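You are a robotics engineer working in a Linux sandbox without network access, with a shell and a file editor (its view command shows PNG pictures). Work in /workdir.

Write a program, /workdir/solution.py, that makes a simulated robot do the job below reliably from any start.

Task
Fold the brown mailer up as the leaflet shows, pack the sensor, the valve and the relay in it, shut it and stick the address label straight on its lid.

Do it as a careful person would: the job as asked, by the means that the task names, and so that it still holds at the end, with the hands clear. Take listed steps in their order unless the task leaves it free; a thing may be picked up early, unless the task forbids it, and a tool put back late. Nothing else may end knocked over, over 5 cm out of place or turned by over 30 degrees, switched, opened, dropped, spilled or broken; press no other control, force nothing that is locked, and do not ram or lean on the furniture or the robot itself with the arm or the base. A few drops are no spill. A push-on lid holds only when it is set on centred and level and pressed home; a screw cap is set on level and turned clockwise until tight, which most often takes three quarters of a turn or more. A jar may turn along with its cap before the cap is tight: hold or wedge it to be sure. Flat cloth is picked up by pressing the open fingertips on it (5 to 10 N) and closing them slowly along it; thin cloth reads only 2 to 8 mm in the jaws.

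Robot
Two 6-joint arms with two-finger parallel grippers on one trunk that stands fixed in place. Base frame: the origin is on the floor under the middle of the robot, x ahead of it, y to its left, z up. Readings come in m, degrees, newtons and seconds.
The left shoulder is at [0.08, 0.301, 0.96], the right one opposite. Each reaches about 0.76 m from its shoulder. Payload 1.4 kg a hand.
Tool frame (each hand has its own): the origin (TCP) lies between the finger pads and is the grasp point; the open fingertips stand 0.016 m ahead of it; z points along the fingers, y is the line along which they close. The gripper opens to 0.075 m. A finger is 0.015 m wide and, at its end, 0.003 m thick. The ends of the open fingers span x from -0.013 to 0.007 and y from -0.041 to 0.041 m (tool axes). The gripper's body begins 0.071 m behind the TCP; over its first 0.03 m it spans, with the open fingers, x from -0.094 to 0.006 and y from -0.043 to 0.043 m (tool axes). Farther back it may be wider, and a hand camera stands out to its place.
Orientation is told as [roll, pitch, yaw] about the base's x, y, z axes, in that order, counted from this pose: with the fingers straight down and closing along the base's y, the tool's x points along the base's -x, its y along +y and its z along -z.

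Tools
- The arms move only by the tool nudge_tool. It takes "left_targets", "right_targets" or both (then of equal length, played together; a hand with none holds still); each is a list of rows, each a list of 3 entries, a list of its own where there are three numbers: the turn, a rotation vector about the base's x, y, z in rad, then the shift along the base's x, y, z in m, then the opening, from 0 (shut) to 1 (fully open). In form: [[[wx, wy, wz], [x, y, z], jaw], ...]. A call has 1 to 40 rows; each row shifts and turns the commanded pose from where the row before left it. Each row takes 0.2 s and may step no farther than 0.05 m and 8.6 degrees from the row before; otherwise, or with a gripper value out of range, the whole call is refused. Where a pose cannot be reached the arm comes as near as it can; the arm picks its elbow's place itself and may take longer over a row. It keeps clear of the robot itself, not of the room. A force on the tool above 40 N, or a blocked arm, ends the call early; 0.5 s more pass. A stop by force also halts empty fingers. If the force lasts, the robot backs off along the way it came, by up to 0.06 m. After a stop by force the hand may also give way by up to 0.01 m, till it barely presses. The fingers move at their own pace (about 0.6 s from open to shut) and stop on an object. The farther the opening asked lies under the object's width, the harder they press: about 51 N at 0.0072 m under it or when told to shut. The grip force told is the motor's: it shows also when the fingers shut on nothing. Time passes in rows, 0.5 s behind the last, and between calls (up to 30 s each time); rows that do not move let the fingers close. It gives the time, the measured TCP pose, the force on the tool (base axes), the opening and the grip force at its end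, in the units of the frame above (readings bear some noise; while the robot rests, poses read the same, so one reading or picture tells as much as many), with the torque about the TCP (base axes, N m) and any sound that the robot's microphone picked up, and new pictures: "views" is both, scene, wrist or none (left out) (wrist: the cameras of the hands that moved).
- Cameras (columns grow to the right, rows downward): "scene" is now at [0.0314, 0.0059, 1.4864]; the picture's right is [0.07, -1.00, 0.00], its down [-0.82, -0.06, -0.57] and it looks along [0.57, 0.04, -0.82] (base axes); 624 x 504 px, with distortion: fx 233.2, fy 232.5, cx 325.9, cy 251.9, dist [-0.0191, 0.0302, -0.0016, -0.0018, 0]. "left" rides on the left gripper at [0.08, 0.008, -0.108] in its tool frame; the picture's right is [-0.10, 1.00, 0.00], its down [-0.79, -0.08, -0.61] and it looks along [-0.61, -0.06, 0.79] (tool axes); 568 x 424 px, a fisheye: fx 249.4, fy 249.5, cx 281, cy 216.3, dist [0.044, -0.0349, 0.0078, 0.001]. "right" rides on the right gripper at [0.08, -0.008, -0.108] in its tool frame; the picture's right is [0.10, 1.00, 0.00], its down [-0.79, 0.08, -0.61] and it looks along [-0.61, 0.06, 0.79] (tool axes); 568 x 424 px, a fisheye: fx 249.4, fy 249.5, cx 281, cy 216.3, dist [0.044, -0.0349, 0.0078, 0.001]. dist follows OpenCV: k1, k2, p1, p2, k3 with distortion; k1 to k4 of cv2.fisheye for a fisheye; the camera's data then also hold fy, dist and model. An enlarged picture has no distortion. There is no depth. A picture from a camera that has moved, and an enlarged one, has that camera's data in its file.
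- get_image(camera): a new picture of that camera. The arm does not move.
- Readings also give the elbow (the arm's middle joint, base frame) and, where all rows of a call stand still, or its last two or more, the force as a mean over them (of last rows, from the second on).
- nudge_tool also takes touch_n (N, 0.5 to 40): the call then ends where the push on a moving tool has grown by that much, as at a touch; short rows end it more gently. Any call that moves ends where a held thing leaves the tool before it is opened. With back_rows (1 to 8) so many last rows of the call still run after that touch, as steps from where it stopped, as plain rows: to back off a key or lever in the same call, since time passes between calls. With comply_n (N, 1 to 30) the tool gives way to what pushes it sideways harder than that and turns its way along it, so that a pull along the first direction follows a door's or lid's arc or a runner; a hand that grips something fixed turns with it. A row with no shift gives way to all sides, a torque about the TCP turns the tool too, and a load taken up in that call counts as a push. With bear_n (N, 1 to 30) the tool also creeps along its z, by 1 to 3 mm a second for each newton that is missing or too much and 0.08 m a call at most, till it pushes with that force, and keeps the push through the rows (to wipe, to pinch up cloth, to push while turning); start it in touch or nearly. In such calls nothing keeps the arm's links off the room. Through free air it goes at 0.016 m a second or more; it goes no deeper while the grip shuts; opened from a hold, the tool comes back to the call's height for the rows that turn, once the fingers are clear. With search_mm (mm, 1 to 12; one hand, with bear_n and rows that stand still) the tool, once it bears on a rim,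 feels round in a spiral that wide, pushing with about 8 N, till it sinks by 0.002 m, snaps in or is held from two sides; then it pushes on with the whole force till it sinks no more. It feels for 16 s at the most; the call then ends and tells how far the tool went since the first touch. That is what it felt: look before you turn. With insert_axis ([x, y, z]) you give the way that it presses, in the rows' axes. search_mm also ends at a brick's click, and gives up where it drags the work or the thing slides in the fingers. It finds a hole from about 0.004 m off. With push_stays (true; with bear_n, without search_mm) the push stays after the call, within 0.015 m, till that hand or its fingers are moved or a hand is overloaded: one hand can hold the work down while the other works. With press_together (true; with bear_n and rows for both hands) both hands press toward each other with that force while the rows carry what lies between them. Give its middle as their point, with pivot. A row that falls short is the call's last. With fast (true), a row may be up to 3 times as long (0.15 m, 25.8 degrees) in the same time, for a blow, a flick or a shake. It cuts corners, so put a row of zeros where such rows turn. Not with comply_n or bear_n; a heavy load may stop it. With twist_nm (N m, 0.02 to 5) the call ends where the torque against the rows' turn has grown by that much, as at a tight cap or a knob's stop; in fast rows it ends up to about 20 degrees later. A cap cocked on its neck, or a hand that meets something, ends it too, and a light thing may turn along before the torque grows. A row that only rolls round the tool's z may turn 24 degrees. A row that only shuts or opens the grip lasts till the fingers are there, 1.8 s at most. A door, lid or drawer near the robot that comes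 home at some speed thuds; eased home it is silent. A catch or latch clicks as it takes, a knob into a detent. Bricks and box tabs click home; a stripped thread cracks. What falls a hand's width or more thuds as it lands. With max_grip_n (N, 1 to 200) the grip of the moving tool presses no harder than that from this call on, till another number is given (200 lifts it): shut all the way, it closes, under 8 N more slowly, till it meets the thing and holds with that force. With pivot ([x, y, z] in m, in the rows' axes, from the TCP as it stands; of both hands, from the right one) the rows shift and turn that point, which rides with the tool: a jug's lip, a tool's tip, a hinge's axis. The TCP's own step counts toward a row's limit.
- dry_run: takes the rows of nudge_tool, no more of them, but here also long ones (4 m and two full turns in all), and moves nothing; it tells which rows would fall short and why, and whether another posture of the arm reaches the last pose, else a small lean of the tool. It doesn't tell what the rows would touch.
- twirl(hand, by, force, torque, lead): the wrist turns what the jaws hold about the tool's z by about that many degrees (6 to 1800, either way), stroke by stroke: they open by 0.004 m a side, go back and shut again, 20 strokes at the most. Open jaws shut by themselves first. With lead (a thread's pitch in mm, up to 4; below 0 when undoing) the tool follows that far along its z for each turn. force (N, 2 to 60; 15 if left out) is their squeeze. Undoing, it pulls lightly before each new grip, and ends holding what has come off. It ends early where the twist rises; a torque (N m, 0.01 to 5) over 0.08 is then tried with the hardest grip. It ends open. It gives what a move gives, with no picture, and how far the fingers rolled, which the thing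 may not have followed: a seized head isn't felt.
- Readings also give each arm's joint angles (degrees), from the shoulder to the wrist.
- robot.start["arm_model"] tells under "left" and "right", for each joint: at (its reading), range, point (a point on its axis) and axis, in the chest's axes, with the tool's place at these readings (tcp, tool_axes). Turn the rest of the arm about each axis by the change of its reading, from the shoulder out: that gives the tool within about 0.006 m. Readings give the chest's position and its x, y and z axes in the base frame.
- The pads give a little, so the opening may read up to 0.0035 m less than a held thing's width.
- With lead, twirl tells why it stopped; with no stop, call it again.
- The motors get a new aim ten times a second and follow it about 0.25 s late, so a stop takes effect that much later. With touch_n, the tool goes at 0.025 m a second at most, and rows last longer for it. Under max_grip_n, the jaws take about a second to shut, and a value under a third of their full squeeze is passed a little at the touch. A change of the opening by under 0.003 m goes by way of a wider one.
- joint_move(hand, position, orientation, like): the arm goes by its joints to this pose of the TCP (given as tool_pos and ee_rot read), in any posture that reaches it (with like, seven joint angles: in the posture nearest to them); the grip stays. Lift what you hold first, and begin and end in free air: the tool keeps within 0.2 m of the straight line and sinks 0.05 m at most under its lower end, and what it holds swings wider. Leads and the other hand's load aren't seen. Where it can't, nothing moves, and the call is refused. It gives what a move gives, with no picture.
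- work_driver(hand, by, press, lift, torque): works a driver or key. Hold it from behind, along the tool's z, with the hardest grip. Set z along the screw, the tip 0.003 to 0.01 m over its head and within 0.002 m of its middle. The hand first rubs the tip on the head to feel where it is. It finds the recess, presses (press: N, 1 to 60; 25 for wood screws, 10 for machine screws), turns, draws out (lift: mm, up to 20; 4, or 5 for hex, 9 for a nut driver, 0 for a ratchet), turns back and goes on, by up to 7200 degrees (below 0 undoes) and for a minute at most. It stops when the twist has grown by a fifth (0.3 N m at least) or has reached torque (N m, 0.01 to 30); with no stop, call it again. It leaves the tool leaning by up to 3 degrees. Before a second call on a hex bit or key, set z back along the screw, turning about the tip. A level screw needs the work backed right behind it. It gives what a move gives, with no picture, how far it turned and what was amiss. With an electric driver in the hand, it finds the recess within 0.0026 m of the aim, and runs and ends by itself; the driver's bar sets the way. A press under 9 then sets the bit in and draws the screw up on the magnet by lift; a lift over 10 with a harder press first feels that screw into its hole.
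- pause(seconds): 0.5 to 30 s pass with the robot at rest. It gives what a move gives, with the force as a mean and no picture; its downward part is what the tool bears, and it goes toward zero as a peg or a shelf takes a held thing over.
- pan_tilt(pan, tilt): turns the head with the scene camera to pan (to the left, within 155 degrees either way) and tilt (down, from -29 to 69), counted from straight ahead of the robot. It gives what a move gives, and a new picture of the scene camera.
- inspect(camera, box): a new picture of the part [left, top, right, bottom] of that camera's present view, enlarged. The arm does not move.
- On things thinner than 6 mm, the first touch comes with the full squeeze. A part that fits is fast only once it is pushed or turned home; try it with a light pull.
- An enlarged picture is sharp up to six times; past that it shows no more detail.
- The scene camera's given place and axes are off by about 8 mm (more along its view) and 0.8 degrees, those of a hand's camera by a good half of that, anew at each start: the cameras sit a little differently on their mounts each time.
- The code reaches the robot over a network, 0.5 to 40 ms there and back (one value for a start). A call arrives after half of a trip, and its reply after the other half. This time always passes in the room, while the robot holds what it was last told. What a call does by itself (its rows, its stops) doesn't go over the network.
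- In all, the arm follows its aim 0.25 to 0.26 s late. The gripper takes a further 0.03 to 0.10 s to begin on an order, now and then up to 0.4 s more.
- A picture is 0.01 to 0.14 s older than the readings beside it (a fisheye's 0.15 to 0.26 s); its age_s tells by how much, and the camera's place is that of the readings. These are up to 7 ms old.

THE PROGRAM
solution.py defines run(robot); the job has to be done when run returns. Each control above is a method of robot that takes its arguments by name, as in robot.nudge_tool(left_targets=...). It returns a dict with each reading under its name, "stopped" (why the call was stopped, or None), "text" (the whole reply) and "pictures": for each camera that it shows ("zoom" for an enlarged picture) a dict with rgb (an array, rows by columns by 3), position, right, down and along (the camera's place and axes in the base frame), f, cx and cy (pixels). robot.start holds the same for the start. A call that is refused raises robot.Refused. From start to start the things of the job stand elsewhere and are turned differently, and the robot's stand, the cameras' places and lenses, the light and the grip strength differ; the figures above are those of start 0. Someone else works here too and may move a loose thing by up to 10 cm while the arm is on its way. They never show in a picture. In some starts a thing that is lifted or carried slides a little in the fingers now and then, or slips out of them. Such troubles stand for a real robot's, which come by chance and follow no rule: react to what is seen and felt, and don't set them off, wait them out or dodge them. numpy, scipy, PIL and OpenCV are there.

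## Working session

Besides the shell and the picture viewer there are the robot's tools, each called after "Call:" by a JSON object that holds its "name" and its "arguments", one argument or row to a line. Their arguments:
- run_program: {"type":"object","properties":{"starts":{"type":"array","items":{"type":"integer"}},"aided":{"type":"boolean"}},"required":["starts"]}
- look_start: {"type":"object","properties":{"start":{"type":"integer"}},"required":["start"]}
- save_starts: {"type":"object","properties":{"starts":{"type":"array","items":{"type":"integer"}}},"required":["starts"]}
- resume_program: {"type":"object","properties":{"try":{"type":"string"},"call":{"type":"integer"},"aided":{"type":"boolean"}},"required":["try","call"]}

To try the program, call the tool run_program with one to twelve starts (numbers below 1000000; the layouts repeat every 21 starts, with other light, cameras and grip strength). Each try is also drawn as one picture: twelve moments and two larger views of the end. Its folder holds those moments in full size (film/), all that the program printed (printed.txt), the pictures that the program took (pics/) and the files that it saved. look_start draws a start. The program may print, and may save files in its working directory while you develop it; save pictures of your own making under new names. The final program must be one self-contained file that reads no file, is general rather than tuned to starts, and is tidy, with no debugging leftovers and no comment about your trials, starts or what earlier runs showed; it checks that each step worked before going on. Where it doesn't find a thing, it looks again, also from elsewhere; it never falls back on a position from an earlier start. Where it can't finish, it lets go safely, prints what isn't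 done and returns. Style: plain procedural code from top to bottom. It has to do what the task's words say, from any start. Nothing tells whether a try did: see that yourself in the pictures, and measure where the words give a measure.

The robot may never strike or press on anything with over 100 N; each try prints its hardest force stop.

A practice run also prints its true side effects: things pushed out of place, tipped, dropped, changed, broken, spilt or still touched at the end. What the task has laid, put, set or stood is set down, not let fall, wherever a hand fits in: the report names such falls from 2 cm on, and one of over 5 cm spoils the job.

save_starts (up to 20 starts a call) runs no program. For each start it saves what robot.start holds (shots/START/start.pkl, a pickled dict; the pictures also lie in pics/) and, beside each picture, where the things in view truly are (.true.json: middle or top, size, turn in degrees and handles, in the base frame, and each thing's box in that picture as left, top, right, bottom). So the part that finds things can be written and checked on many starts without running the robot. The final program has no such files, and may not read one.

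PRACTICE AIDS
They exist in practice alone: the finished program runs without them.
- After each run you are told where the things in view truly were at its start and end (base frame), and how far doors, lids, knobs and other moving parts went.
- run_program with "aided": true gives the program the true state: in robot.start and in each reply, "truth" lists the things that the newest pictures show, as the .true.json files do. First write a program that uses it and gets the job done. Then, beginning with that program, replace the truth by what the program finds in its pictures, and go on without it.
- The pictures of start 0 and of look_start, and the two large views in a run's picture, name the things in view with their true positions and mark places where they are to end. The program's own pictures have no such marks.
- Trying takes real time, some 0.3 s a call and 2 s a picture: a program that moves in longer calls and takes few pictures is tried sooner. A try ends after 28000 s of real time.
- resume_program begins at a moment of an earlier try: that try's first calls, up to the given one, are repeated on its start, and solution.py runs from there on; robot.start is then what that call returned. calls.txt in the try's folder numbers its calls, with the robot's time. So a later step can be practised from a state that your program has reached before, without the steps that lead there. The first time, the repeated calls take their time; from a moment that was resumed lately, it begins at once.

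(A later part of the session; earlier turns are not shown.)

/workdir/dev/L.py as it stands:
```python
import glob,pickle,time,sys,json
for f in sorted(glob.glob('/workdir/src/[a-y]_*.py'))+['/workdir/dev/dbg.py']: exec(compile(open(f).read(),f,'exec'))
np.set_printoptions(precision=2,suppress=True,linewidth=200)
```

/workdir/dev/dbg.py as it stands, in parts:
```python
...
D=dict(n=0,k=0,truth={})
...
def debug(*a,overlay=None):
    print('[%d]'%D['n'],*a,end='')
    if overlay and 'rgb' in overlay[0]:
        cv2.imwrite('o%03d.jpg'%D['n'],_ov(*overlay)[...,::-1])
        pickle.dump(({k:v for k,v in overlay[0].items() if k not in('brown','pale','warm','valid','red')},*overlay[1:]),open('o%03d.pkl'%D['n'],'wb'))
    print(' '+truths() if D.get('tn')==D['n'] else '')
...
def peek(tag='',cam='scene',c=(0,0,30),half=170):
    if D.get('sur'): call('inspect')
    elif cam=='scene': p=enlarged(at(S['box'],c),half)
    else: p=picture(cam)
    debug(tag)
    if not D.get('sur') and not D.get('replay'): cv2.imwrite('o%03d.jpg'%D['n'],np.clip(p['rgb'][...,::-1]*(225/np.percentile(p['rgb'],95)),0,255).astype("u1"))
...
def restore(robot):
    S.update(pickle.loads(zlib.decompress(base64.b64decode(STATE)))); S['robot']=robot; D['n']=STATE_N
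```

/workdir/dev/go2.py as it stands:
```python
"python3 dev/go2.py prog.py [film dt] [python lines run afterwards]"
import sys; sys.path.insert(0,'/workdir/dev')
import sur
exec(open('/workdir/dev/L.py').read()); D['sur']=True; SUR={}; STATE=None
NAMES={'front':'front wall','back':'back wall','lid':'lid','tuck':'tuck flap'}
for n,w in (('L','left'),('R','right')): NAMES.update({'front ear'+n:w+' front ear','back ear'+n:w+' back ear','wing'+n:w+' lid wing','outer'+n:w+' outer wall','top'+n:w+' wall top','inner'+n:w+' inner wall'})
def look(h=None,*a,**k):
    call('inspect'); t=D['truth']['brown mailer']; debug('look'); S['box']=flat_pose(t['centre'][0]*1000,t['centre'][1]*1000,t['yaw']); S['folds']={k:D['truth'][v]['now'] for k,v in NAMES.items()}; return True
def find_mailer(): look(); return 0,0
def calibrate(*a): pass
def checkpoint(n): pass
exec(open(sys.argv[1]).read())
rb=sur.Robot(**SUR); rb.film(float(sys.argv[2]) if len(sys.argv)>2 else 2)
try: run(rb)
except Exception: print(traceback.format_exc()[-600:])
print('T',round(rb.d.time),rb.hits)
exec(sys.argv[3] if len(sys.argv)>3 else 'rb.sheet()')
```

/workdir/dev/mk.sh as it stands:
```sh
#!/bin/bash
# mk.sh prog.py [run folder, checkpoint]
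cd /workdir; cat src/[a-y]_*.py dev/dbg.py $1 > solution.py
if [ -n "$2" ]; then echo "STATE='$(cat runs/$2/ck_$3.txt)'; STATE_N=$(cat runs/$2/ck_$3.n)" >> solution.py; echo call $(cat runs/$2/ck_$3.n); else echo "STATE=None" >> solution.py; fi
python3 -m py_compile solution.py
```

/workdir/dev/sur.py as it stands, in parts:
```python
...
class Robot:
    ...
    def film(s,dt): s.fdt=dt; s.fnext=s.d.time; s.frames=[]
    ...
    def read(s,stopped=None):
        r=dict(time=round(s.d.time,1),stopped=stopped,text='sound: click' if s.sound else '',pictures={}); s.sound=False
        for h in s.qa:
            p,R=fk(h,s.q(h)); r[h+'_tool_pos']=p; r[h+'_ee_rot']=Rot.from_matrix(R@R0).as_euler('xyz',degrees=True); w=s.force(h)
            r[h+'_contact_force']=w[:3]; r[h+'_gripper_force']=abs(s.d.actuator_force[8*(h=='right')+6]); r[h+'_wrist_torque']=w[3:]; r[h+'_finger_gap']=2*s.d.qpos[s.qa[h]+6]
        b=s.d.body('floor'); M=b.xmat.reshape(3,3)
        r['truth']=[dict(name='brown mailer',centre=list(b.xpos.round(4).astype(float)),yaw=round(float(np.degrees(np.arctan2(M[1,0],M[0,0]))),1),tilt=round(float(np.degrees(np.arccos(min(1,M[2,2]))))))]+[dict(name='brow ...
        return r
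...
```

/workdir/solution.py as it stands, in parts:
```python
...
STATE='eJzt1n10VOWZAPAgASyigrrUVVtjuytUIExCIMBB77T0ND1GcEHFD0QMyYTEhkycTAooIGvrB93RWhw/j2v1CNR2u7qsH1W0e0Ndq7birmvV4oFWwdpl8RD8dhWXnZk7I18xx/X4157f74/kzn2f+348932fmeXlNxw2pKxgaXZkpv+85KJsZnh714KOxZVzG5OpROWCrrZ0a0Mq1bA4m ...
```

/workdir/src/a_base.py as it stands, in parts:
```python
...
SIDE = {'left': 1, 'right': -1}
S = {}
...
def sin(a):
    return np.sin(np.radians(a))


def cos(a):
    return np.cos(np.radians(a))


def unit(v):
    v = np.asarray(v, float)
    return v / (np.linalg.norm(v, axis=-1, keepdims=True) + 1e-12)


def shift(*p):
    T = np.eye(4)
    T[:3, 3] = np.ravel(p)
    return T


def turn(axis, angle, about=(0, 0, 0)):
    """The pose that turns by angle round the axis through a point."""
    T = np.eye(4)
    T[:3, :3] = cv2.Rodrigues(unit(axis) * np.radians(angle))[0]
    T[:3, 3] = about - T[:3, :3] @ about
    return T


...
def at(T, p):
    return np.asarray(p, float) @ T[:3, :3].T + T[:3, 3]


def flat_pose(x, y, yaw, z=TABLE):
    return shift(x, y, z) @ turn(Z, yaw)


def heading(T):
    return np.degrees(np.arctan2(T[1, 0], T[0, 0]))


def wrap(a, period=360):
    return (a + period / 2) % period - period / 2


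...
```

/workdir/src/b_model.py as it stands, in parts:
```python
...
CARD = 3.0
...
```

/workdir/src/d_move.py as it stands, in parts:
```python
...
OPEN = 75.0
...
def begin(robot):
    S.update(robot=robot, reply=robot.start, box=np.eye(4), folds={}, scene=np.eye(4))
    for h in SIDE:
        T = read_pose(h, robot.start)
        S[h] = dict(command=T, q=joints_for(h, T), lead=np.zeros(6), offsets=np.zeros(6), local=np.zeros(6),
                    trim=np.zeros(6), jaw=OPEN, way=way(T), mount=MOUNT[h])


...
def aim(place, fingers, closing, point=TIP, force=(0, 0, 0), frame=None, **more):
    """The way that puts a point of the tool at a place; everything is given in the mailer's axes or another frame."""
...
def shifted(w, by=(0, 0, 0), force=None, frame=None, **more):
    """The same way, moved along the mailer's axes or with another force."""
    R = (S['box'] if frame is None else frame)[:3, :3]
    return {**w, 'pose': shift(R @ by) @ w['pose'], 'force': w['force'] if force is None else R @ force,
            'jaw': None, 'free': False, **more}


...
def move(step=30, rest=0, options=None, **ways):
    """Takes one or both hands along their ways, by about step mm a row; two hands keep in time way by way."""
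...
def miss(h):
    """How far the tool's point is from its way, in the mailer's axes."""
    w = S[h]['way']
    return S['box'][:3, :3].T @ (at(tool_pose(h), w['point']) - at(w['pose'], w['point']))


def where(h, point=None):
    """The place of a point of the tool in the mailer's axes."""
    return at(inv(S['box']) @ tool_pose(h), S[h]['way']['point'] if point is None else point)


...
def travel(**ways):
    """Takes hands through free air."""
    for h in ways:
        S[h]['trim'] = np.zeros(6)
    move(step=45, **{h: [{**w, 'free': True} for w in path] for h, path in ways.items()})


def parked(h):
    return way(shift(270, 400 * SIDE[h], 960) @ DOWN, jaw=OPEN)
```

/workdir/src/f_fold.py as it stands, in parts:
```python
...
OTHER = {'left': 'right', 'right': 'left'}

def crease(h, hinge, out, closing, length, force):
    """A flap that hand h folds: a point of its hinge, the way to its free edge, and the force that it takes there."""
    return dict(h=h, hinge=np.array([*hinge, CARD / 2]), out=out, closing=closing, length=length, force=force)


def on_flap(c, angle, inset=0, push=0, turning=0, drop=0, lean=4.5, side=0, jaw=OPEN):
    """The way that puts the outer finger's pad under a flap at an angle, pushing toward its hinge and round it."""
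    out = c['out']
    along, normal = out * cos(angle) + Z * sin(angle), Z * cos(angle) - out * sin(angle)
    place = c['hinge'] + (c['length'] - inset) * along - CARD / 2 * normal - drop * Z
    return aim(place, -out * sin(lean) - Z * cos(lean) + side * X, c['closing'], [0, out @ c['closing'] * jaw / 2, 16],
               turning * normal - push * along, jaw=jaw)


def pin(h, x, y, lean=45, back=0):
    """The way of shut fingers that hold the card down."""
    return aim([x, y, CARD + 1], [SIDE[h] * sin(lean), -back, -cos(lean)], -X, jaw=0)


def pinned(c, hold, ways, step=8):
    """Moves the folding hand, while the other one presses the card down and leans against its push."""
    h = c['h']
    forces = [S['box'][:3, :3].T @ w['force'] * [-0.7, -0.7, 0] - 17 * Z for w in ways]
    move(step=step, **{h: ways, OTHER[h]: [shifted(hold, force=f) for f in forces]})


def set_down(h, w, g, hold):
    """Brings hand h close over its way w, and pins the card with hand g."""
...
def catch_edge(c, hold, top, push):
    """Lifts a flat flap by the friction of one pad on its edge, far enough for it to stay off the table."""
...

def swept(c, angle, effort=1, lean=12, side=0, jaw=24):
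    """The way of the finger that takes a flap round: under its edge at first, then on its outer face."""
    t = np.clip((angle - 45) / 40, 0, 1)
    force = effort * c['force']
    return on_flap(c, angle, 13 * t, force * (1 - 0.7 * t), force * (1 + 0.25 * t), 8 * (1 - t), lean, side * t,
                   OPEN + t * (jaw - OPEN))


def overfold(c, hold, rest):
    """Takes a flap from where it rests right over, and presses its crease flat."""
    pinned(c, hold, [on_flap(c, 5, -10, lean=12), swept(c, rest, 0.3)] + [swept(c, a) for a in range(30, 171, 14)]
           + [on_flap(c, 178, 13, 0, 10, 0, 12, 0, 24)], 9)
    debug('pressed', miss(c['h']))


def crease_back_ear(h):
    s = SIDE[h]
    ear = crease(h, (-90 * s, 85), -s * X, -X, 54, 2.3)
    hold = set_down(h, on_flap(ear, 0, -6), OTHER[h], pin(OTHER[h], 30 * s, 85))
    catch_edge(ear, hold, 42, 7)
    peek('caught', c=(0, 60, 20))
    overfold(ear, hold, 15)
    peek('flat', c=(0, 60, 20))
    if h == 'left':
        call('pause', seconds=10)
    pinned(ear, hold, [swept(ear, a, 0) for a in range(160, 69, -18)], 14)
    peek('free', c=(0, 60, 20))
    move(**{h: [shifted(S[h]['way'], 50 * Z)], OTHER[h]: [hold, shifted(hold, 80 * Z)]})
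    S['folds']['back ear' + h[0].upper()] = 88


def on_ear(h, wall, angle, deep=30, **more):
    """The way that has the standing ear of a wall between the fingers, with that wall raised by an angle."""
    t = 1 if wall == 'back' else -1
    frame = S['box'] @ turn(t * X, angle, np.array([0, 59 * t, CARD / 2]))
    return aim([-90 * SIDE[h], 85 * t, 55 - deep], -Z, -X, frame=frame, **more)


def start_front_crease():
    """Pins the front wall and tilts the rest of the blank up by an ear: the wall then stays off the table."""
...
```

View /workdir/scratch/m.png

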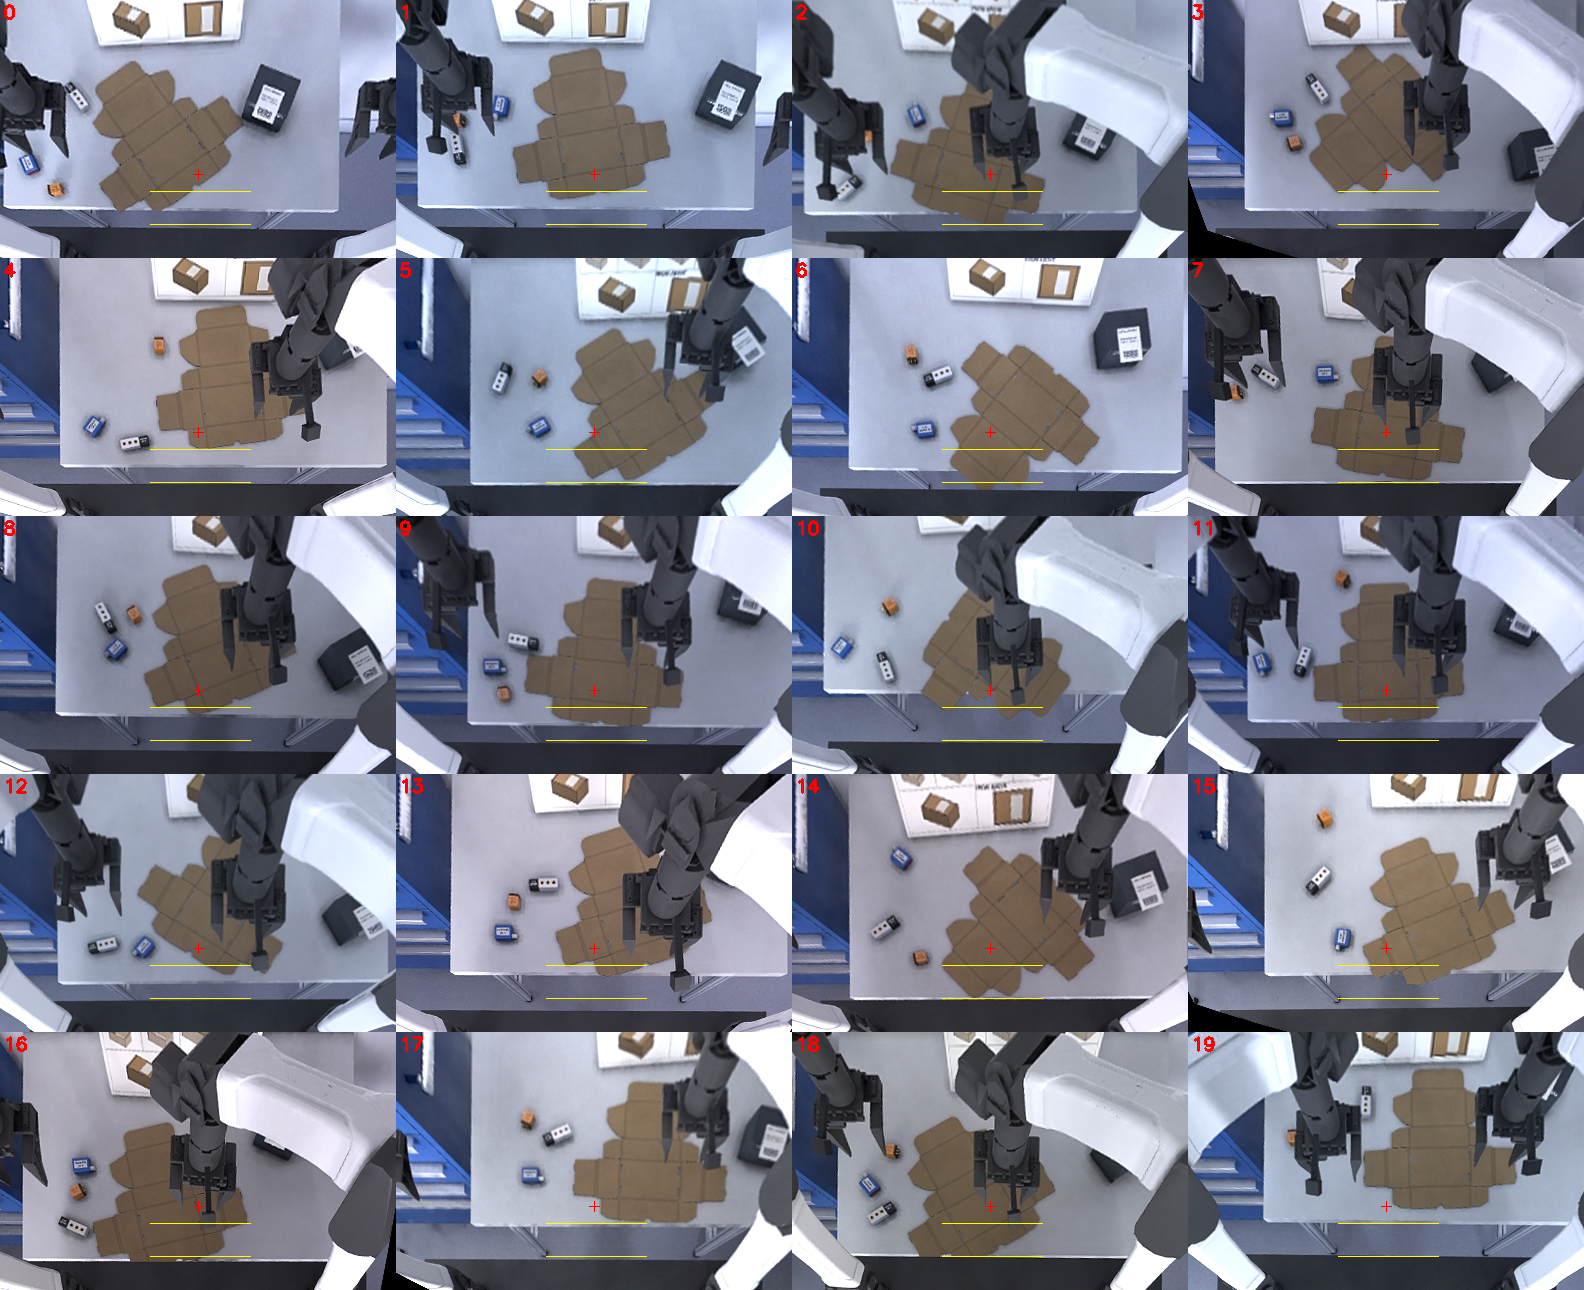

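```bash
cd /workdir; python3 - <<'E'
p='src/f_fold.py'; s=open(p).read()
s=s.replace('''def crease(h, hinge, out, closing, length, force):
    """A flap that hand h folds: a point of its hinge, the way to its free edge, and the force that it takes there."""
    return dict(h=h, hinge=np.array([*hinge, CARD / 2]), out=out, closing=closing, length=length, force=force)


def on_flap(c, angle, inset=0, push=0, turning=0, drop=0, lean=4.5, side=0, jaw=OPEN):
    """The way that puts the outer finger's pad under a flap at an angle, pushing toward its hinge and round it."""
    out = c['out']
    along, normal = out * cos(angle) + Z * sin(angle), Z * cos(angle) - out * sin(angle)
    place = c['hinge'] + (c['length'] - inset) * along - CARD / 2 * normal - drop * Z
    return aim(place, -out * sin(lean) - Z * cos(lean) + side * X, c['closing'], [0, out @ c['closing'] * jaw / 2, 16],
               turning * normal - push * along, jaw=jaw)
''','''def slide(goal):
    """Drags the blank toward a pose with the shut fingers of both hands, turning it by 60 degrees at the most."""
    start = S['box'] @ shift(0, 40, 0)
    path = (goal @ shift(0, 40, 0) - start)[:3, 3]
    spin = np.clip(wrap(heading(goal) - heading(start)), -60, 60)

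    def pressing(h, t, down, drag=0):
        s = SIDE[h]
        places = [start[:3, 3] + u * path + at(turn(Z, (u - 0.5) * spin), [-15, 62 * s, CARD + 1]) for u in (t, t + 0.01)]
        radial = (places[0] - [60, 300 * s, 0]) * [1, 1, 0]
        fingers = unit(radial) * np.clip((np.linalg.norm(radial) - 380) / 250, 0, 0.7) - 0.3 * s * Y - Z
        return aim(places[0], fingers, at(turn(Z, (t - 0.5) * spin), Y), frame=np.eye(4), jaw=0,
                   force=down * (drag * unit(places[1] - places[0]) - Z))

    travel(**{h: [shifted(pressing(h, 0, 0), 90 * Z, jaw=0), shifted(pressing(h, 0, 0), 20 * Z)] for h in SIDE})
    move(step=8, **{h: [pressing(h, 0, 0), pressing(h, 0, 7)] for h in SIDE})
    move(step=15, rest=1, **{h: [pressing(h, t, 7, 0.47) for t in np.linspace(0, 1, 6)] for h in SIDE})
    move(**{h: [pressing(h, 1, 7), pressing(h, 1, 0), shifted(pressing(h, 1, 0), [0, 0, 70])] for h in SIDE})
    S['box'] = shift(path) @ start @ turn(Z, spin) @ shift(0, -40, 0)
    travel(**{h: [parked(h)] for h in SIDE})
    look(moved=25, half=330)


def crease(h, hinge, out, closing, length, force, slant):
    """A flap that hand h folds: a point of its hinge, the way to its free edge, the force that it takes there,
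    and how the fingers slant along the hinge."""
    return dict(h=h, hinge=np.array([*hinge, CARD / 2]), out=out, closing=closing, length=length, force=force, slant=slant)


def on_flap(c, angle, inset=0, push=0, turning=0, drop=0, lean=4.5, jaw=OPEN):
    """The way that puts the outer finger's pad under a flap at an angle, pushing toward its hinge and round it."""
    out = c['out']
    along, normal = out * cos(angle) + Z * sin(angle), Z * cos(angle) - out * sin(angle)
    place = c['hinge'] + (c['length'] - inset) * along - CARD / 2 * normal - drop * Z
    slant = c['slant'] * (1 + 0.75 * np.clip((angle - 10) / 50, 0, 1))
    return aim(place, -out * sin(lean) - Z * cos(lean) + slant, c['closing'],
               [5 * slant.any(), out @ c['closing'] * jaw / 2, 16], turning * normal - push * along, jaw=jaw)
''')
s=s.replace('''def swept(c, angle, effort=1, lean=12, side=0, jaw=24):''','''def swept(c, angle, effort=1, jaw=24):''')
s=s.replace('''8 * (1 - t), lean, side * t,
                   OPEN + t * (jaw - OPEN))''','''8 * (1 - t), 16,
                   OPEN + t * (jaw - OPEN))''')
s=s.replace("on_flap(c, 5, -10, lean=12)","on_flap(c, 5, -10, lean=16)").replace("on_flap(c, 178, 13, 0, 10, 0, 12, 0, 24)","on_flap(c, 178, 13, 0, 10, 0, 16, 24)")
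s=s.replace("-X, 54, 2.3)","-X, 54, 2.3, 0 * Y)").replace("pin(OTHER[h], 30 * s, 85))","pin(OTHER[h], 40 * s, 85, 10, -0.3))")
open(p,'w').write(s)
E
cat > dev/e16.py <<'E'
SUR=dict(pose=(0.411,0.009,-79))
def crease_front():
    c = crease('left', (-42, -59), -Y, Y, 65, 4.8, 0.4 * X)
    hold = set_down('left', on_flap(c, 5, -10, lean=16), 'right', pin('right', 18, -15, 50))
    pinned(c, hold, [swept(c, 18, 0.3)] + [swept(c, a) for a in range(30, 91, 10)], 7)
    debug('90', miss('left')); peek('90')
    pinned(c, hold, [swept(c, a, 0) for a in range(80, 39, -10)], 12); peek('free')
    far = pin('right', 33, 35, 50)
    move(step=10, right=[hold, shifted(hold, 15 * Z), shifted(far, 15 * Z), far, shifted(far, force=-17 * Z)])
    checkpoint('f90')
    pinned(c, far, [swept(c, a) for a in range(40, 171, 10)] + [on_flap(c, 178, 13, 0, 10, 0, 16, 24)], 8)
    debug('178', miss('left')); peek('178')
    pinned(c, far, [swept(c, a, 0) for a in range(165, 59, -15)], 12); peek('free')
    move(left=[shifted(S['left']['way'], 70 * Z)], right=[far, shifted(far, 80 * Z)])
def run(robot):
    if STATE: restore(robot)
    else: begin(robot); travel(**{h:[parked(h)] for h in SIDE}); calibrate(*find_mailer()); checkpoint('cal')
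    slide(flat_pose(385,0,-90)); checkpoint('slid')
    crease_back_ear('right'); crease_back_ear('left'); checkpoint('ears')
    start_front_crease(); travel(**{h:[parked(h)] for h in SIDE}); look(moved=10,unsure={'front':8,'back earL':15,'back earR':15}); checkpoint('set')
    crease_front()
E
time python3 dev/go2.py dev/e16.py 3 "rb.sheet(views=((20,30),),n=20,cols=5,W=300,H=250,sc=600)"
```

```text
[2] look |  box[411.   9. 742.] y-79 t0
[8] look |  box[1. 6. 2.] y6 t0
[10] look |  box[0. 0. 2.] y-0 t0
[15] in [-0.15 -0.09  0.2 ] |  box[ 0. -0.  2.] y-0 t0
[16] catch True [-1.27  0.03  0.89] | Rbackear=42 box[0. 0. 2.] y-0 t0
[18] caught | Rbackear=16 box[-0.  0.  2.] y-0 t0
[19] pressed [-2.7  -0.38 -0.91] | Rbackear=180 box[-0.  0.  1.] y-0 t0
[20] flat | Rbackear=180 box[-0.  0.  1.] y-0 t0
[22] free | Rbackear=91 box[-0.  0.  2.] y-0 t0
[25] look | Rbackear=91 box[-0.  0.  2.] y-0 t0
[27] in [ 0.27 -0.9   0.22] | Rbackear=91 box[0. 0. 2.] y-0 t0
[28] catch True [ 0.17 -0.87 -0.58] | Lbackear=40 Rbackear=91 box[0. 0. 1.] y-0 t0
[30] caught | Lbackear=15 Rbackear=91 box[0. 0. 1.] y-0 t0
[31] pressed [ 0.03 -1.3  -0.93] | Lbackear=179 Rbackear=91 box[0. 0. 1.] y-0 t0
[32] flat | Lbackear=179 Rbackear=91 box[0. 0. 1.] y-0 t0
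[35] free | Lbackear=91 Rbackear=91 box[0. 0. 1.] y-0 t0
[39] pinch 1.7523125983773398 [ 0.33 -0.33 -0.69] | Lbackear=90 Rbackear=91 box[0. 0. 1.] y-0 t0
[40] tilted [-0.71 -1.5  -1.22] | front=35 back=1 Lbackear=90 Rbackear=91 Router=2 box[ -0. -12.  36.] y0 t35
[41] tilted | front=35 back=1 Lbackear=90 Rbackear=91 Router=2 box[ -0. -12.  36.] y0 t35
[47] look | front=12 Lbackear=90 Rbackear=91 box[1. 2. 2.] y-0 t0
[49] look | front=12 Lbackear=90 Rbackear=97 box[0. 2. 2.] y0 t0
[51] 90 [ 1.72 37.57 14.77] | front=12 Lbackear=90 Rbackear=126 box[23. 17.  1.] y0 t0
[52] 90 | front=12 Lbackear=90 Rbackear=126 box[23. 17.  1.] y0 t0
[54] free | front=12 Lbackear=90 Rbackear=125 box[23. 17.  1.] y0 t0
[56] 178 [-13.48 -10.83  -1.21] | front=4 Lbackear=90 Rbackear=120 box[33. 57.  1.] y6 t0
[57] 178 | front=4 Lbackear=90 Rbackear=120 box[33. 57.  1.] y6 t0
[59] free | front=12 Lbackear=90 Rbackear=120 box[33. 57.  1.] y6 t0
T 115 {'left back ear / left finger': (7.4, 77), 'right back ear / right finger': (15.3, 102), 'BLOCK right': (1.1, 103), 'right back ear / right palm': (9.6, 102)}
real	0m11.535s
user	0m11.507s
sys	0m0.126s
```

View /workdir/scratch/m.png

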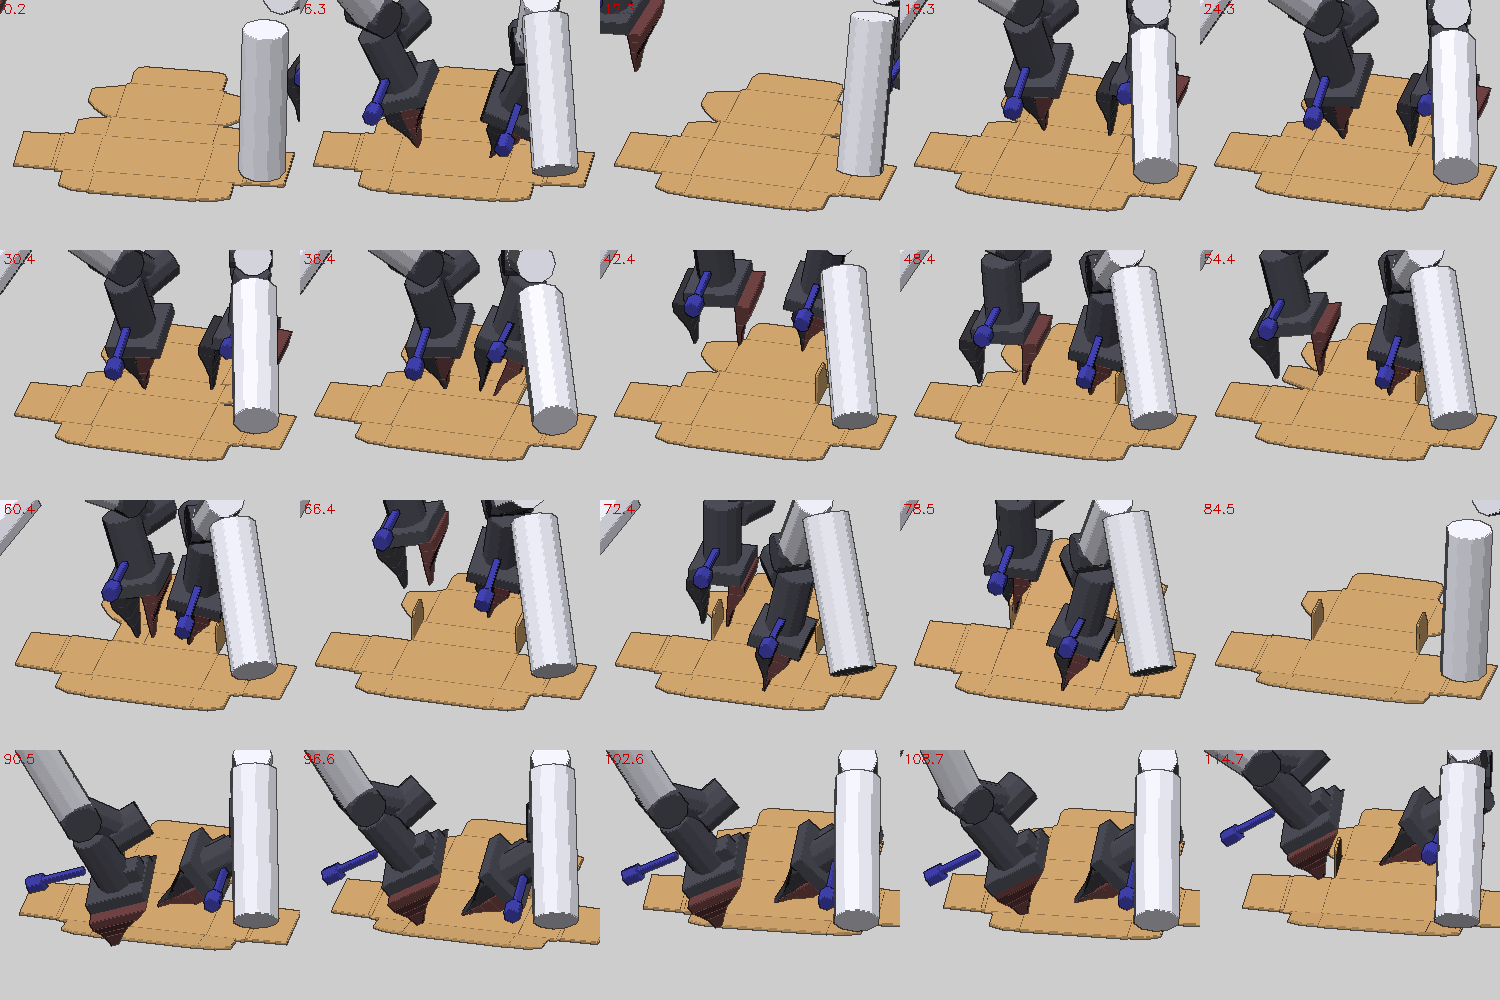

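```bash
cd /workdir; cat > dev/e16.py <<'E'
SUR=dict(pose=(0.411,0.009,-79))
def crease_front():
    c = crease('left', (-42, -59), -Y, Y, 65, 4.8, 0.4 * X)
    hold = set_down('left', on_flap(c, 3, -12, lean=16), 'right', pin('right', 25, 17, 18))
    pinned(c, hold, [swept(c, 18, 0.3)] + [swept(c, a) for a in range(30, 91, 10)], 7)
    debug('90', miss('left')); peek('90')
    pinned(c, hold, [swept(c, a, 0) for a in range(80, 39, -10)], 12); peek('free')
    checkpoint('f90')
    pinned(c, hold, [swept(c, a) for a in range(40, 171, 10)] + [on_flap(c, 178, 13, 0, 10, 0, 16, 24)], 8)
    debug('178', miss('left')); peek('178')
    pinned(c, hold, [swept(c, a, 0) for a in range(165, 59, -15)], 12); peek('free')
    move(left=[shifted(S['left']['way'], 70 * Z)], right=[hold, shifted(hold, 80 * Z)])
def run(robot):
    if STATE: restore(robot)
    else: begin(robot); travel(**{h:[parked(h)] for h in SIDE}); calibrate(*find_mailer()); checkpoint('cal')
    slide(flat_pose(385,0,-90)); checkpoint('slid')
    crease_back_ear('right'); crease_back_ear('left'); checkpoint('ears')
    start_front_crease(); travel(**{h:[parked(h)] for h in SIDE}); look(moved=10,unsure={'front':8,'back earL':15,'back earR':15}); checkpoint('set')
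    if D.get('sur'): robot.film(1)
    crease_front()
E
time python3 dev/go2.py dev/e16.py 3 "rb.sheet(views=((60,20),),n=15,cols=5,W=300,H=250,sc=800)" | tail -12
```

```text
[39] pinch 1.7523125983773398 [ 0.33 -0.33 -0.69] | Lbackear=90 Rbackear=91 box[0. 0. 1.] y-0 t0
[40] tilted [-0.71 -1.5  -1.22] | front=35 back=1 Lbackear=90 Rbackear=91 Router=2 box[ -0. -12.  36.] y0 t35
[41] tilted | front=35 back=1 Lbackear=90 Rbackear=91 Router=2 box[ -0. -12.  36.] y0 t35
[47] look | front=12 Lbackear=90 Rbackear=91 box[1. 2. 2.] y-0 t0
[49] look | front=12 Lbackear=90 Rbackear=91 box[-0. -0.  2.] y-0 t0
[51] 90 [-16.67 -11.18 -13.14] | front=13 Lbackear=90 Rbackear=91 box[-6. 13.  1.] y-7 t0
[52] 90 | front=13 Lbackear=90 Rbackear=91 box[-6. 13.  1.] y-7 t0
[54] free | front=13 Lbackear=90 Rbackear=91 box[-6. 13.  1.] y-7 t0
[55] 178 [-14.88 -12.71  -1.58] | front=13 Lbackear=90 Louter=1 Rbackear=91 box[-6. 12.  1.] y-7 t0
[56] 178 | front=13 Lbackear=90 Louter=1 Rbackear=91 box[-6. 12.  1.] y-7 t0
[58] free | front=13 Lbackear=90 Rbackear=91 box[-6. 12.  1.] y-7 t0
T 110 {'left back ear / left finger': (7.4, 77)}
real	0m9.541s
user	0m9.689s
sys	0m0.036s
```

View /workdir/scratch/m.png

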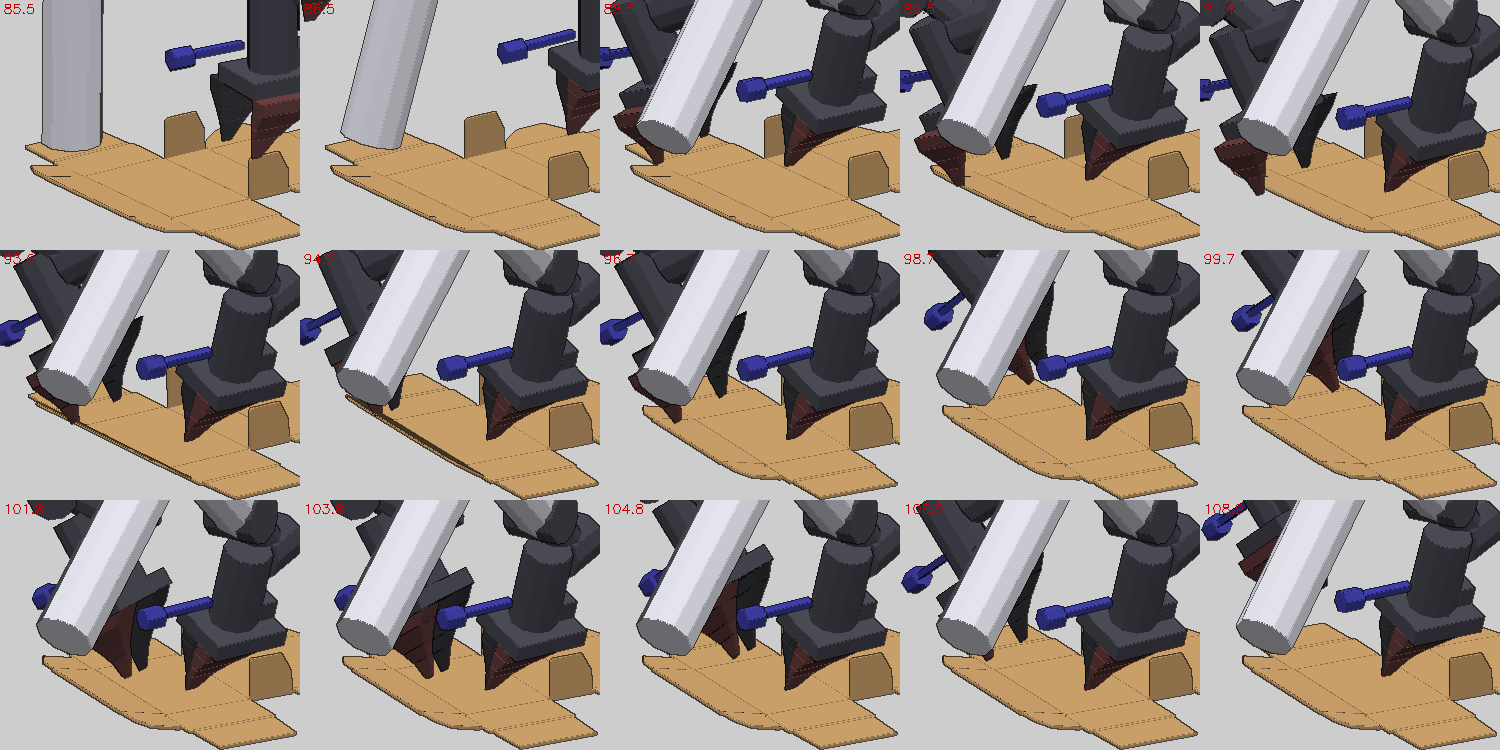

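```bash
cd /workdir; python3 - <<'E'
p='src/f_fold.py'; s=open(p).read()
s=s.replace('''    return on_flap(c, angle, 13 * t, force * (1 - 0.7 * t), force * (1 + 0.25 * t), 8 * (1 - t), 16,
                   OPEN + t * (jaw - OPEN))''','''    push = effort * (3.2 - 2.5 * t)
    return on_flap(c, angle, 13 * t, push, force * (1 + 0.25 * t), 8 * (1 - t), 18, OPEN + t * (jaw - OPEN))''')
s=s.replace("lean=16","lean=18").replace("10, 0, 16, 24","10, 0, 18, 24")
open(p,'w').write(s)
E
cat > dev/e16.py <<'E'
SUR=dict(pose=(0.411,0.009,-79))
def crease_front():
    c = crease('left', (-38, -59), -Y, Y, 65, 4.8, 0.4 * X)
    hold = set_down('left', on_flap(c, 3, -12, lean=18), 'right', pin('right', 15, -18, 50))
    pinned(c, hold, [swept(c, 18, 0.3)] + [swept(c, a) for a in range(30, 91, 10)], 7)
    debug('90', miss('left')); peek('90')
    pinned(c, hold, [swept(c, a, 0) for a in range(80, 39, -10)], 12); peek('free')
    far = pin('right', 22, 30, 50)
    move(step=10, right=[hold, shifted(hold, 15 * Z), shifted(far, 15 * Z), far, shifted(far, force=-17 * Z)])
    checkpoint('f90')
    pinned(c, far, [swept(c, a) for a in range(40, 171, 10)] + [on_flap(c, 178, 13, 0, 10, 0, 18, 24)], 8)
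    debug('178', miss('left')); peek('178')
    pinned(c, far, [swept(c, a, 0) for a in range(165, 59, -15)], 12); peek('free')
    move(left=[shifted(S['left']['way'], 70 * Z)], right=[far, shifted(far, 80 * Z)])
def run(robot):
    if STATE: restore(robot)
    else: begin(robot); travel(**{h:[parked(h)] for h in SIDE}); calibrate(*find_mailer()); checkpoint('cal')
    slide(flat_pose(385,0,-90)); checkpoint('slid')
    crease_back_ear('left'); checkpoint('ears')
    start_front_crease(); travel(**{h:[parked(h)] for h in SIDE}); look(moved=10,unsure={'front':8,'back earL':15}); checkpoint('set')
    if D.get('sur'): robot.film(1)
    crease_front()
E
time python3 dev/go2.py dev/e16.py 3 "rb.sheet(views=((60,20),),n=15,cols=5,W=300,H=250,sc=800)" | tail -22
```

```text
[2] look |  box[411.   9. 742.] y-79 t0
[8] look |  box[1. 6. 2.] y6 t0
[10] look |  box[0. 0. 2.] y-0 t0
[12] in [ 0.4  -1.13  0.23] |  box[-0.  0.  2.] y-0 t0
[13] catch True [ 0.08 -1.12 -0.7 ] | Lbackear=40 box[ 0. -0.  1.] y-0 t0
[15] caught | Lbackear=15 box[ 0. -0.  1.] y-0 t0
[16] pressed [-0.18 -1.95 -0.81] | Lbackear=179 box[0. 0. 1.] y-0 t0
[17] flat | Lbackear=179 box[0. 0. 1.] y-0 t0
[20] free | Lbackear=91 box[0. 0. 1.] y-0 t0
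[24] pinch 1.736983533006165 [ 0.26 -0.31 -0.7 ] | Lbackear=90 box[0. 0. 1.] y-0 t0
[25] tilted [-0.84 -1.5  -1.23] | front=35 back=1 Lbackear=90 Router=2 box[ -1. -12.  36.] y0 t35
[26] tilted | front=35 back=1 Lbackear=90 Router=2 box[ -1. -12.  36.] y0 t35
[32] look | front=12 Lbackear=90 box[1. 2. 2.] y-0 t0
[34] look | front=12 Lbackear=90 box[0. 0. 2.] y-0 t0
[36] 90 [ 3.85 38.85 18.34] | front=12 Lbackear=90 box[-0.  0.  1.] y-0 t0
[37] 90 | front=12 Lbackear=90 box[-0.  0.  1.] y-0 t0
[39] free | front=12 Lbackear=90 box[-0.  0.  1.] y-0 t0
[41] 178 [-14.35  -8.59  -1.43] | front=12 Lbackear=90 Louter=1 box[-0.  0.  1.] y-0 t0
[42] 178 | front=12 Lbackear=90 Louter=1 box[-0.  0.  1.] y-0 t0
[44] free | front=12 Lbackear=90 box[-0.  0.  1.] y-0 t0
T 89 {'left back ear / left finger': (7.3, 51)}
real	0m8.947s
user	0m9.095s
sys	0m0.048s
```

```bash
cd /workdir; python3 - <<'E'
p='src/f_fold.py'; s=open(p).read()
s=s.replace('''    return aim(place, -out * sin(lean) - Z * cos(lean) + slant, c['closing'],
               [5 * slant.any(), out @ c['closing'] * jaw / 2, 16], turning * normal - push * along, jaw=jaw)''','''    sign = out @ c['closing']
    return aim(place, -out * sin(lean) - Z * cos(lean) + slant, sign * (out * cos(lean) - Z * sin(lean)),
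               [5 * slant.any(), sign * jaw / 2, 16], turning * normal - push * along, jaw=jaw)''')
open(p,'w').write(s)
E
cat > dev/t1.py <<'E'
SUR=dict(pose=(0.385,0.0,-90),angles={'front wall':12,'left back ear':90})
def run(robot):
    begin(robot); look()
    c = crease('left', (-38, -59), -Y, Y, 65, 4.8, 0.4 * X)
    hold = set_down('left', on_flap(c, 3, -12, lean=18), 'right', pin('right', 15, -18, 50))
    robot.film(0.4)
    for w in [swept(c, 18, 0.3)] + [swept(c, a) for a in range(30, 91, 10)]:
        pinned(c, hold, [w], 7); debug(miss('left'),where('left'))
E
python3 dev/go2.py dev/t1.py 3 "rb.sheet(views=((-90,3),),c=(0.3,0.04,0.79),n=15,cols=5,W=300,H=250,sc=1800)" | tail -22
```

```text
[1] look | front=12 Lbackear=90 box[385.   0. 742.] y-90 t0
[3] look | front=12 Lbackear=90 box[0. 0. 2.] y-0 t0
[5] [ 0.67 -1.17  0.99] [ -37.33 -122.45   13.15] | front=11 Lbackear=90 box[-0.  0.  1.] y-0 t0
[6] [ 0.81 -2.34  1.3 ] [ -37.19 -118.38   26.  ] | front=22 Lbackear=90 box[-0.  0.  1.] y-0 t0
[7] [ 2.2  10.55  4.01] [-35.8  -99.2   38.15] | front=12 Lbackear=90 box[-0.  0.  1.] y-0 t0
[8] [ 6.37 37.85 17.31] [-31.63 -63.03  59.4 ] | front=12 Lbackear=90 box[-0.  0.  1.] y-0 t0
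[9] [ 7.86 40.89 21.26] [-30.14 -49.47  69.08] | front=12 Lbackear=90 box[-0.  0.  1.] y-0 t0
[10] [ 8.63 42.77 25.27] [-29.37 -37.09  76.7 ] | front=12 Lbackear=90 box[-0.  0.  1.] y-0 t0
[11] [ 6.62 41.9  23.54] [-31.38 -27.89  76.59] | front=12 Lbackear=90 box[-0.  0.  1.] y-0 t0
[12] [ 3.97 40.03 21.15] [-34.03 -20.47  74.65] | front=12 Lbackear=90 box[-0. -0.  1.] y-0 t0
T 14 {'BODY left j4': (2.5, 6)}
```

View /workdir/scratch/m.png

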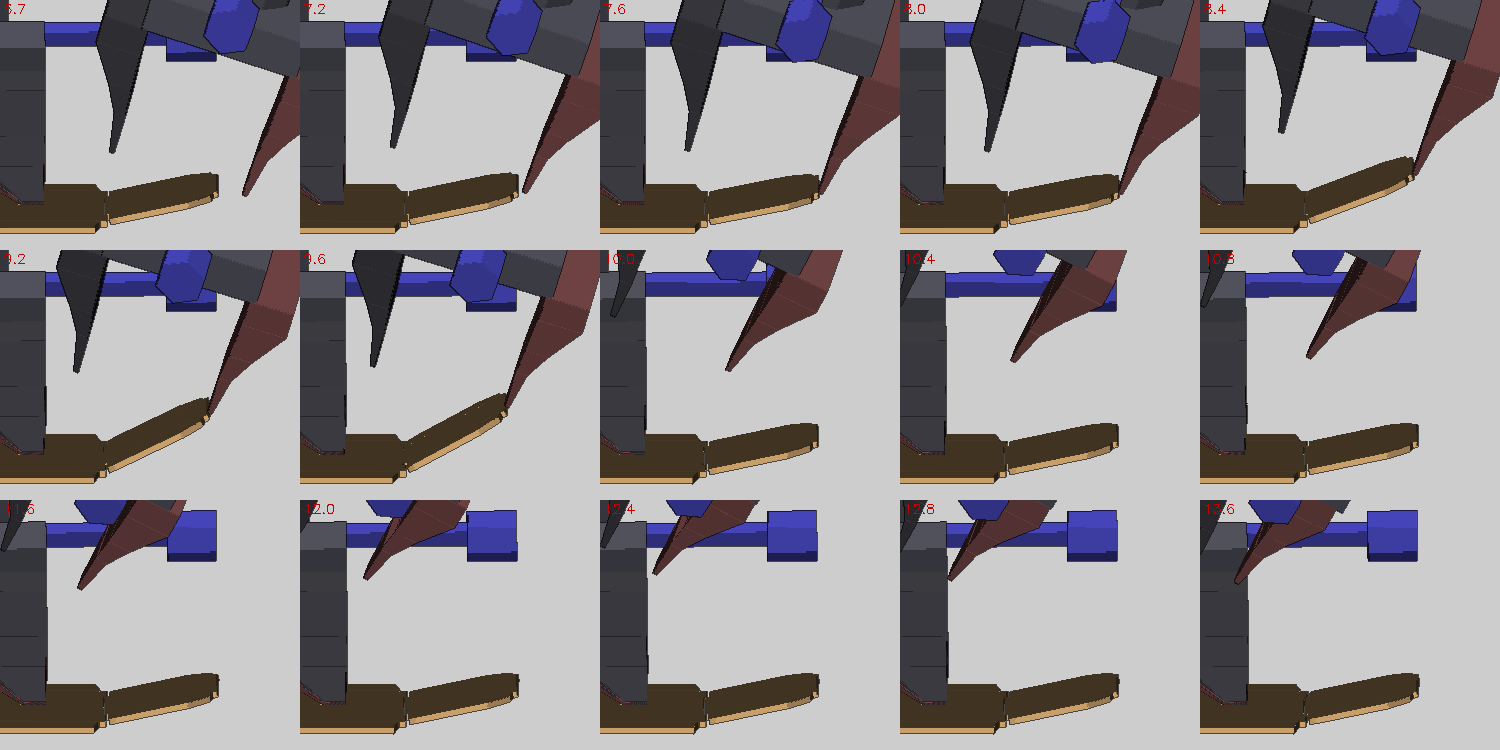

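```bash
cd /workdir; python3 - <<'E'
p='src/f_fold.py'; s=open(p).read()
a=s.index('def swept('); b=s.index('def on_ear(')
s=s[:a]+'''def swept(c, angle, effort=1, jaw=24):
    """The way of the finger that takes a flap round: under its edge at first, then on its outer face."""
    t = np.clip((angle - 45) / 40, 0, 1)
    drop = min(12, c['length'] * sin(min(angle, 90)) - 1.5) * (1 - t)
    return on_flap(c, angle, 13 * t, effort * (3.5 - 2.8 * t), effort * c['force'] * (1 + 0.25 * t), drop, 18,
                   OPEN + t * (jaw - OPEN))


def sweep(c, rest, top):
    """The ways that take a flap from where it rests to an angle."""
    under = swept(c, rest, 0)
    ways = [shifted(under, 10 * c['out'], jaw=under['jaw']), shifted(under, force=-2.5 * c['out'])]
    ways += [swept(c, a) for a in np.linspace(rest + 12, min(top, 168), int((top - rest) / 13))]
    return ways + [on_flap(c, 178, 13, 0, 10, 0, 18, 24)] * (top == 180)


def let_go(c, top, bottom):
    return [swept(c, a, 0) for a in range(top, bottom - 1, -15)]


def crease_back_ear(h):
    s = SIDE[h]
    ear = crease(h, (-90 * s, 85), -s * X, -X, 54, 2.3, 0 * Y)
    hold = set_down(h, on_flap(ear, 0, -6), OTHER[h], pin(OTHER[h], 40 * s, 85, 10, -0.3))
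    catch_edge(ear, hold, 42, 7)
    peek('caught', c=(0, 60, 20))
    pinned(ear, hold, sweep(ear, 14, 180), 9)
    peek('flat', c=(0, 60, 20))
    pinned(ear, hold, let_go(ear, 160, 70), 14)
    peek('free', c=(0, 60, 20))
    move(**{h: [shifted(S[h]['way'], 50 * Z)], OTHER[h]: [hold, shifted(hold, 80 * Z)]})
    S['folds']['back ear' + h[0].upper()] = 88


'''+s[b:]
open(p,'w').write(s)
E
cat > dev/e16.py <<'E'
SUR=dict(pose=(0.411,0.009,-79))
def crease_front():
    c = crease('left', (-38, -59), -Y, Y, 65, 4.8, 0.4 * X)
    rest = S['folds']['front']
    hold = set_down('left', sweep(c, rest, 90)[0], 'right', pin('right', 15, -18, 50))
    pinned(c, hold, sweep(c, rest, 90), 7)
    debug('90', miss('left')); peek('90')
    pinned(c, hold, let_go(c, 80, 35), 12); peek('free')
    far = pin('right', 22, 30, 50)
    move(step=10, right=[hold, shifted(hold, 15 * Z), shifted(far, 15 * Z), far, shifted(far, force=-17 * Z)])
    checkpoint('f90')
    pinned(c, far, sweep(c, 40, 180), 8)
    debug('178', miss('left')); peek('178')
    pinned(c, far, let_go(c, 165, 60), 12); peek('free')
    move(left=[shifted(S['left']['way'], 70 * Z)], right=[far, shifted(far, 80 * Z)])
def run(robot):
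    if STATE: restore(robot)
    else: begin(robot); travel(**{h:[parked(h)] for h in SIDE}); calibrate(*find_mailer()); checkpoint('cal')
    slide(flat_pose(395,0,-90)); checkpoint('slid')
    crease_back_ear('left'); checkpoint('ears')
    start_front_crease(); travel(**{h:[parked(h)] for h in SIDE}); look(moved=10,unsure={'front':8,'back earL':15}); checkpoint('set')
    if D.get('sur'): robot.film(1)
    crease_front()
E
time python3 dev/go2.py dev/e16.py 3 "pass" | tail -22;  dev/mk.sh dev/e16.py 026_start1 cal
```

```text
[2] look |  box[411.   9. 742.] y-79 t0
[8] look |  box[-1.  7.  2.] y6 t0
[10] look |  box[0. 0. 2.] y-0 t0
[12] in [ 0.31 -1.14  0.23] |  box[-0.  0.  2.] y-0 t0
[13] catch True [-0.26 -1.14 -1.04] | Lbackear=39 box[0. 0. 1.] y-0 t0
[15] caught | Lbackear=15 box[ 0. -0.  1.] y-0 t0
[17] flat | Lbackear=179 box[0. 0. 1.] y-0 t0
[19] free | Lbackear=91 box[0. 0. 1.] y-0 t0
[23] pinch 1.7475553085262518 [ 0.3  -0.35 -0.74] | Lbackear=90 box[0. 0. 1.] y-0 t0
[24] tilted [-0.81 -1.54 -1.28] | front=35 back=1 Lbackear=90 Router=2 box[ -1. -12.  36.] y0 t35
[25] tilted | front=35 back=1 Lbackear=90 Router=2 box[ -1. -12.  36.] y0 t35
[31] look | front=12 Lbackear=90 box[1. 2. 2.] y-0 t0
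[33] look | front=12 Lbackear=90 box[0. 0. 2.] y-0 t0
[35] 90 [ -0.65 -12.41  -3.45] | front=73 Lbackear=90 box[-1.  1.  1.] y-1 t0
[36] 90 | front=73 Lbackear=90 box[-1.  1.  1.] y-1 t0
[38] free | front=34 Lbackear=90 box[-1.  2.  1.] y-1 t0
[40] 178 [ -6.07 -48.71  -3.93] | front=66 Lbackear=90 box[-1. 18.  1.] y-3 t0
[41] 178 | front=66 Lbackear=90 box[-1. 18.  1.] y-3 t0
[43] free | front=36 Lbackear=90 box[-2. 22.  1.] y-6 t0
T 87 {'left back ear / left finger': (7.3, 50), 'front wall / left finger': (234.1, 79)}
call 29
real	0m8.659s
user	0m8.822s
sys	0m0.024s
```

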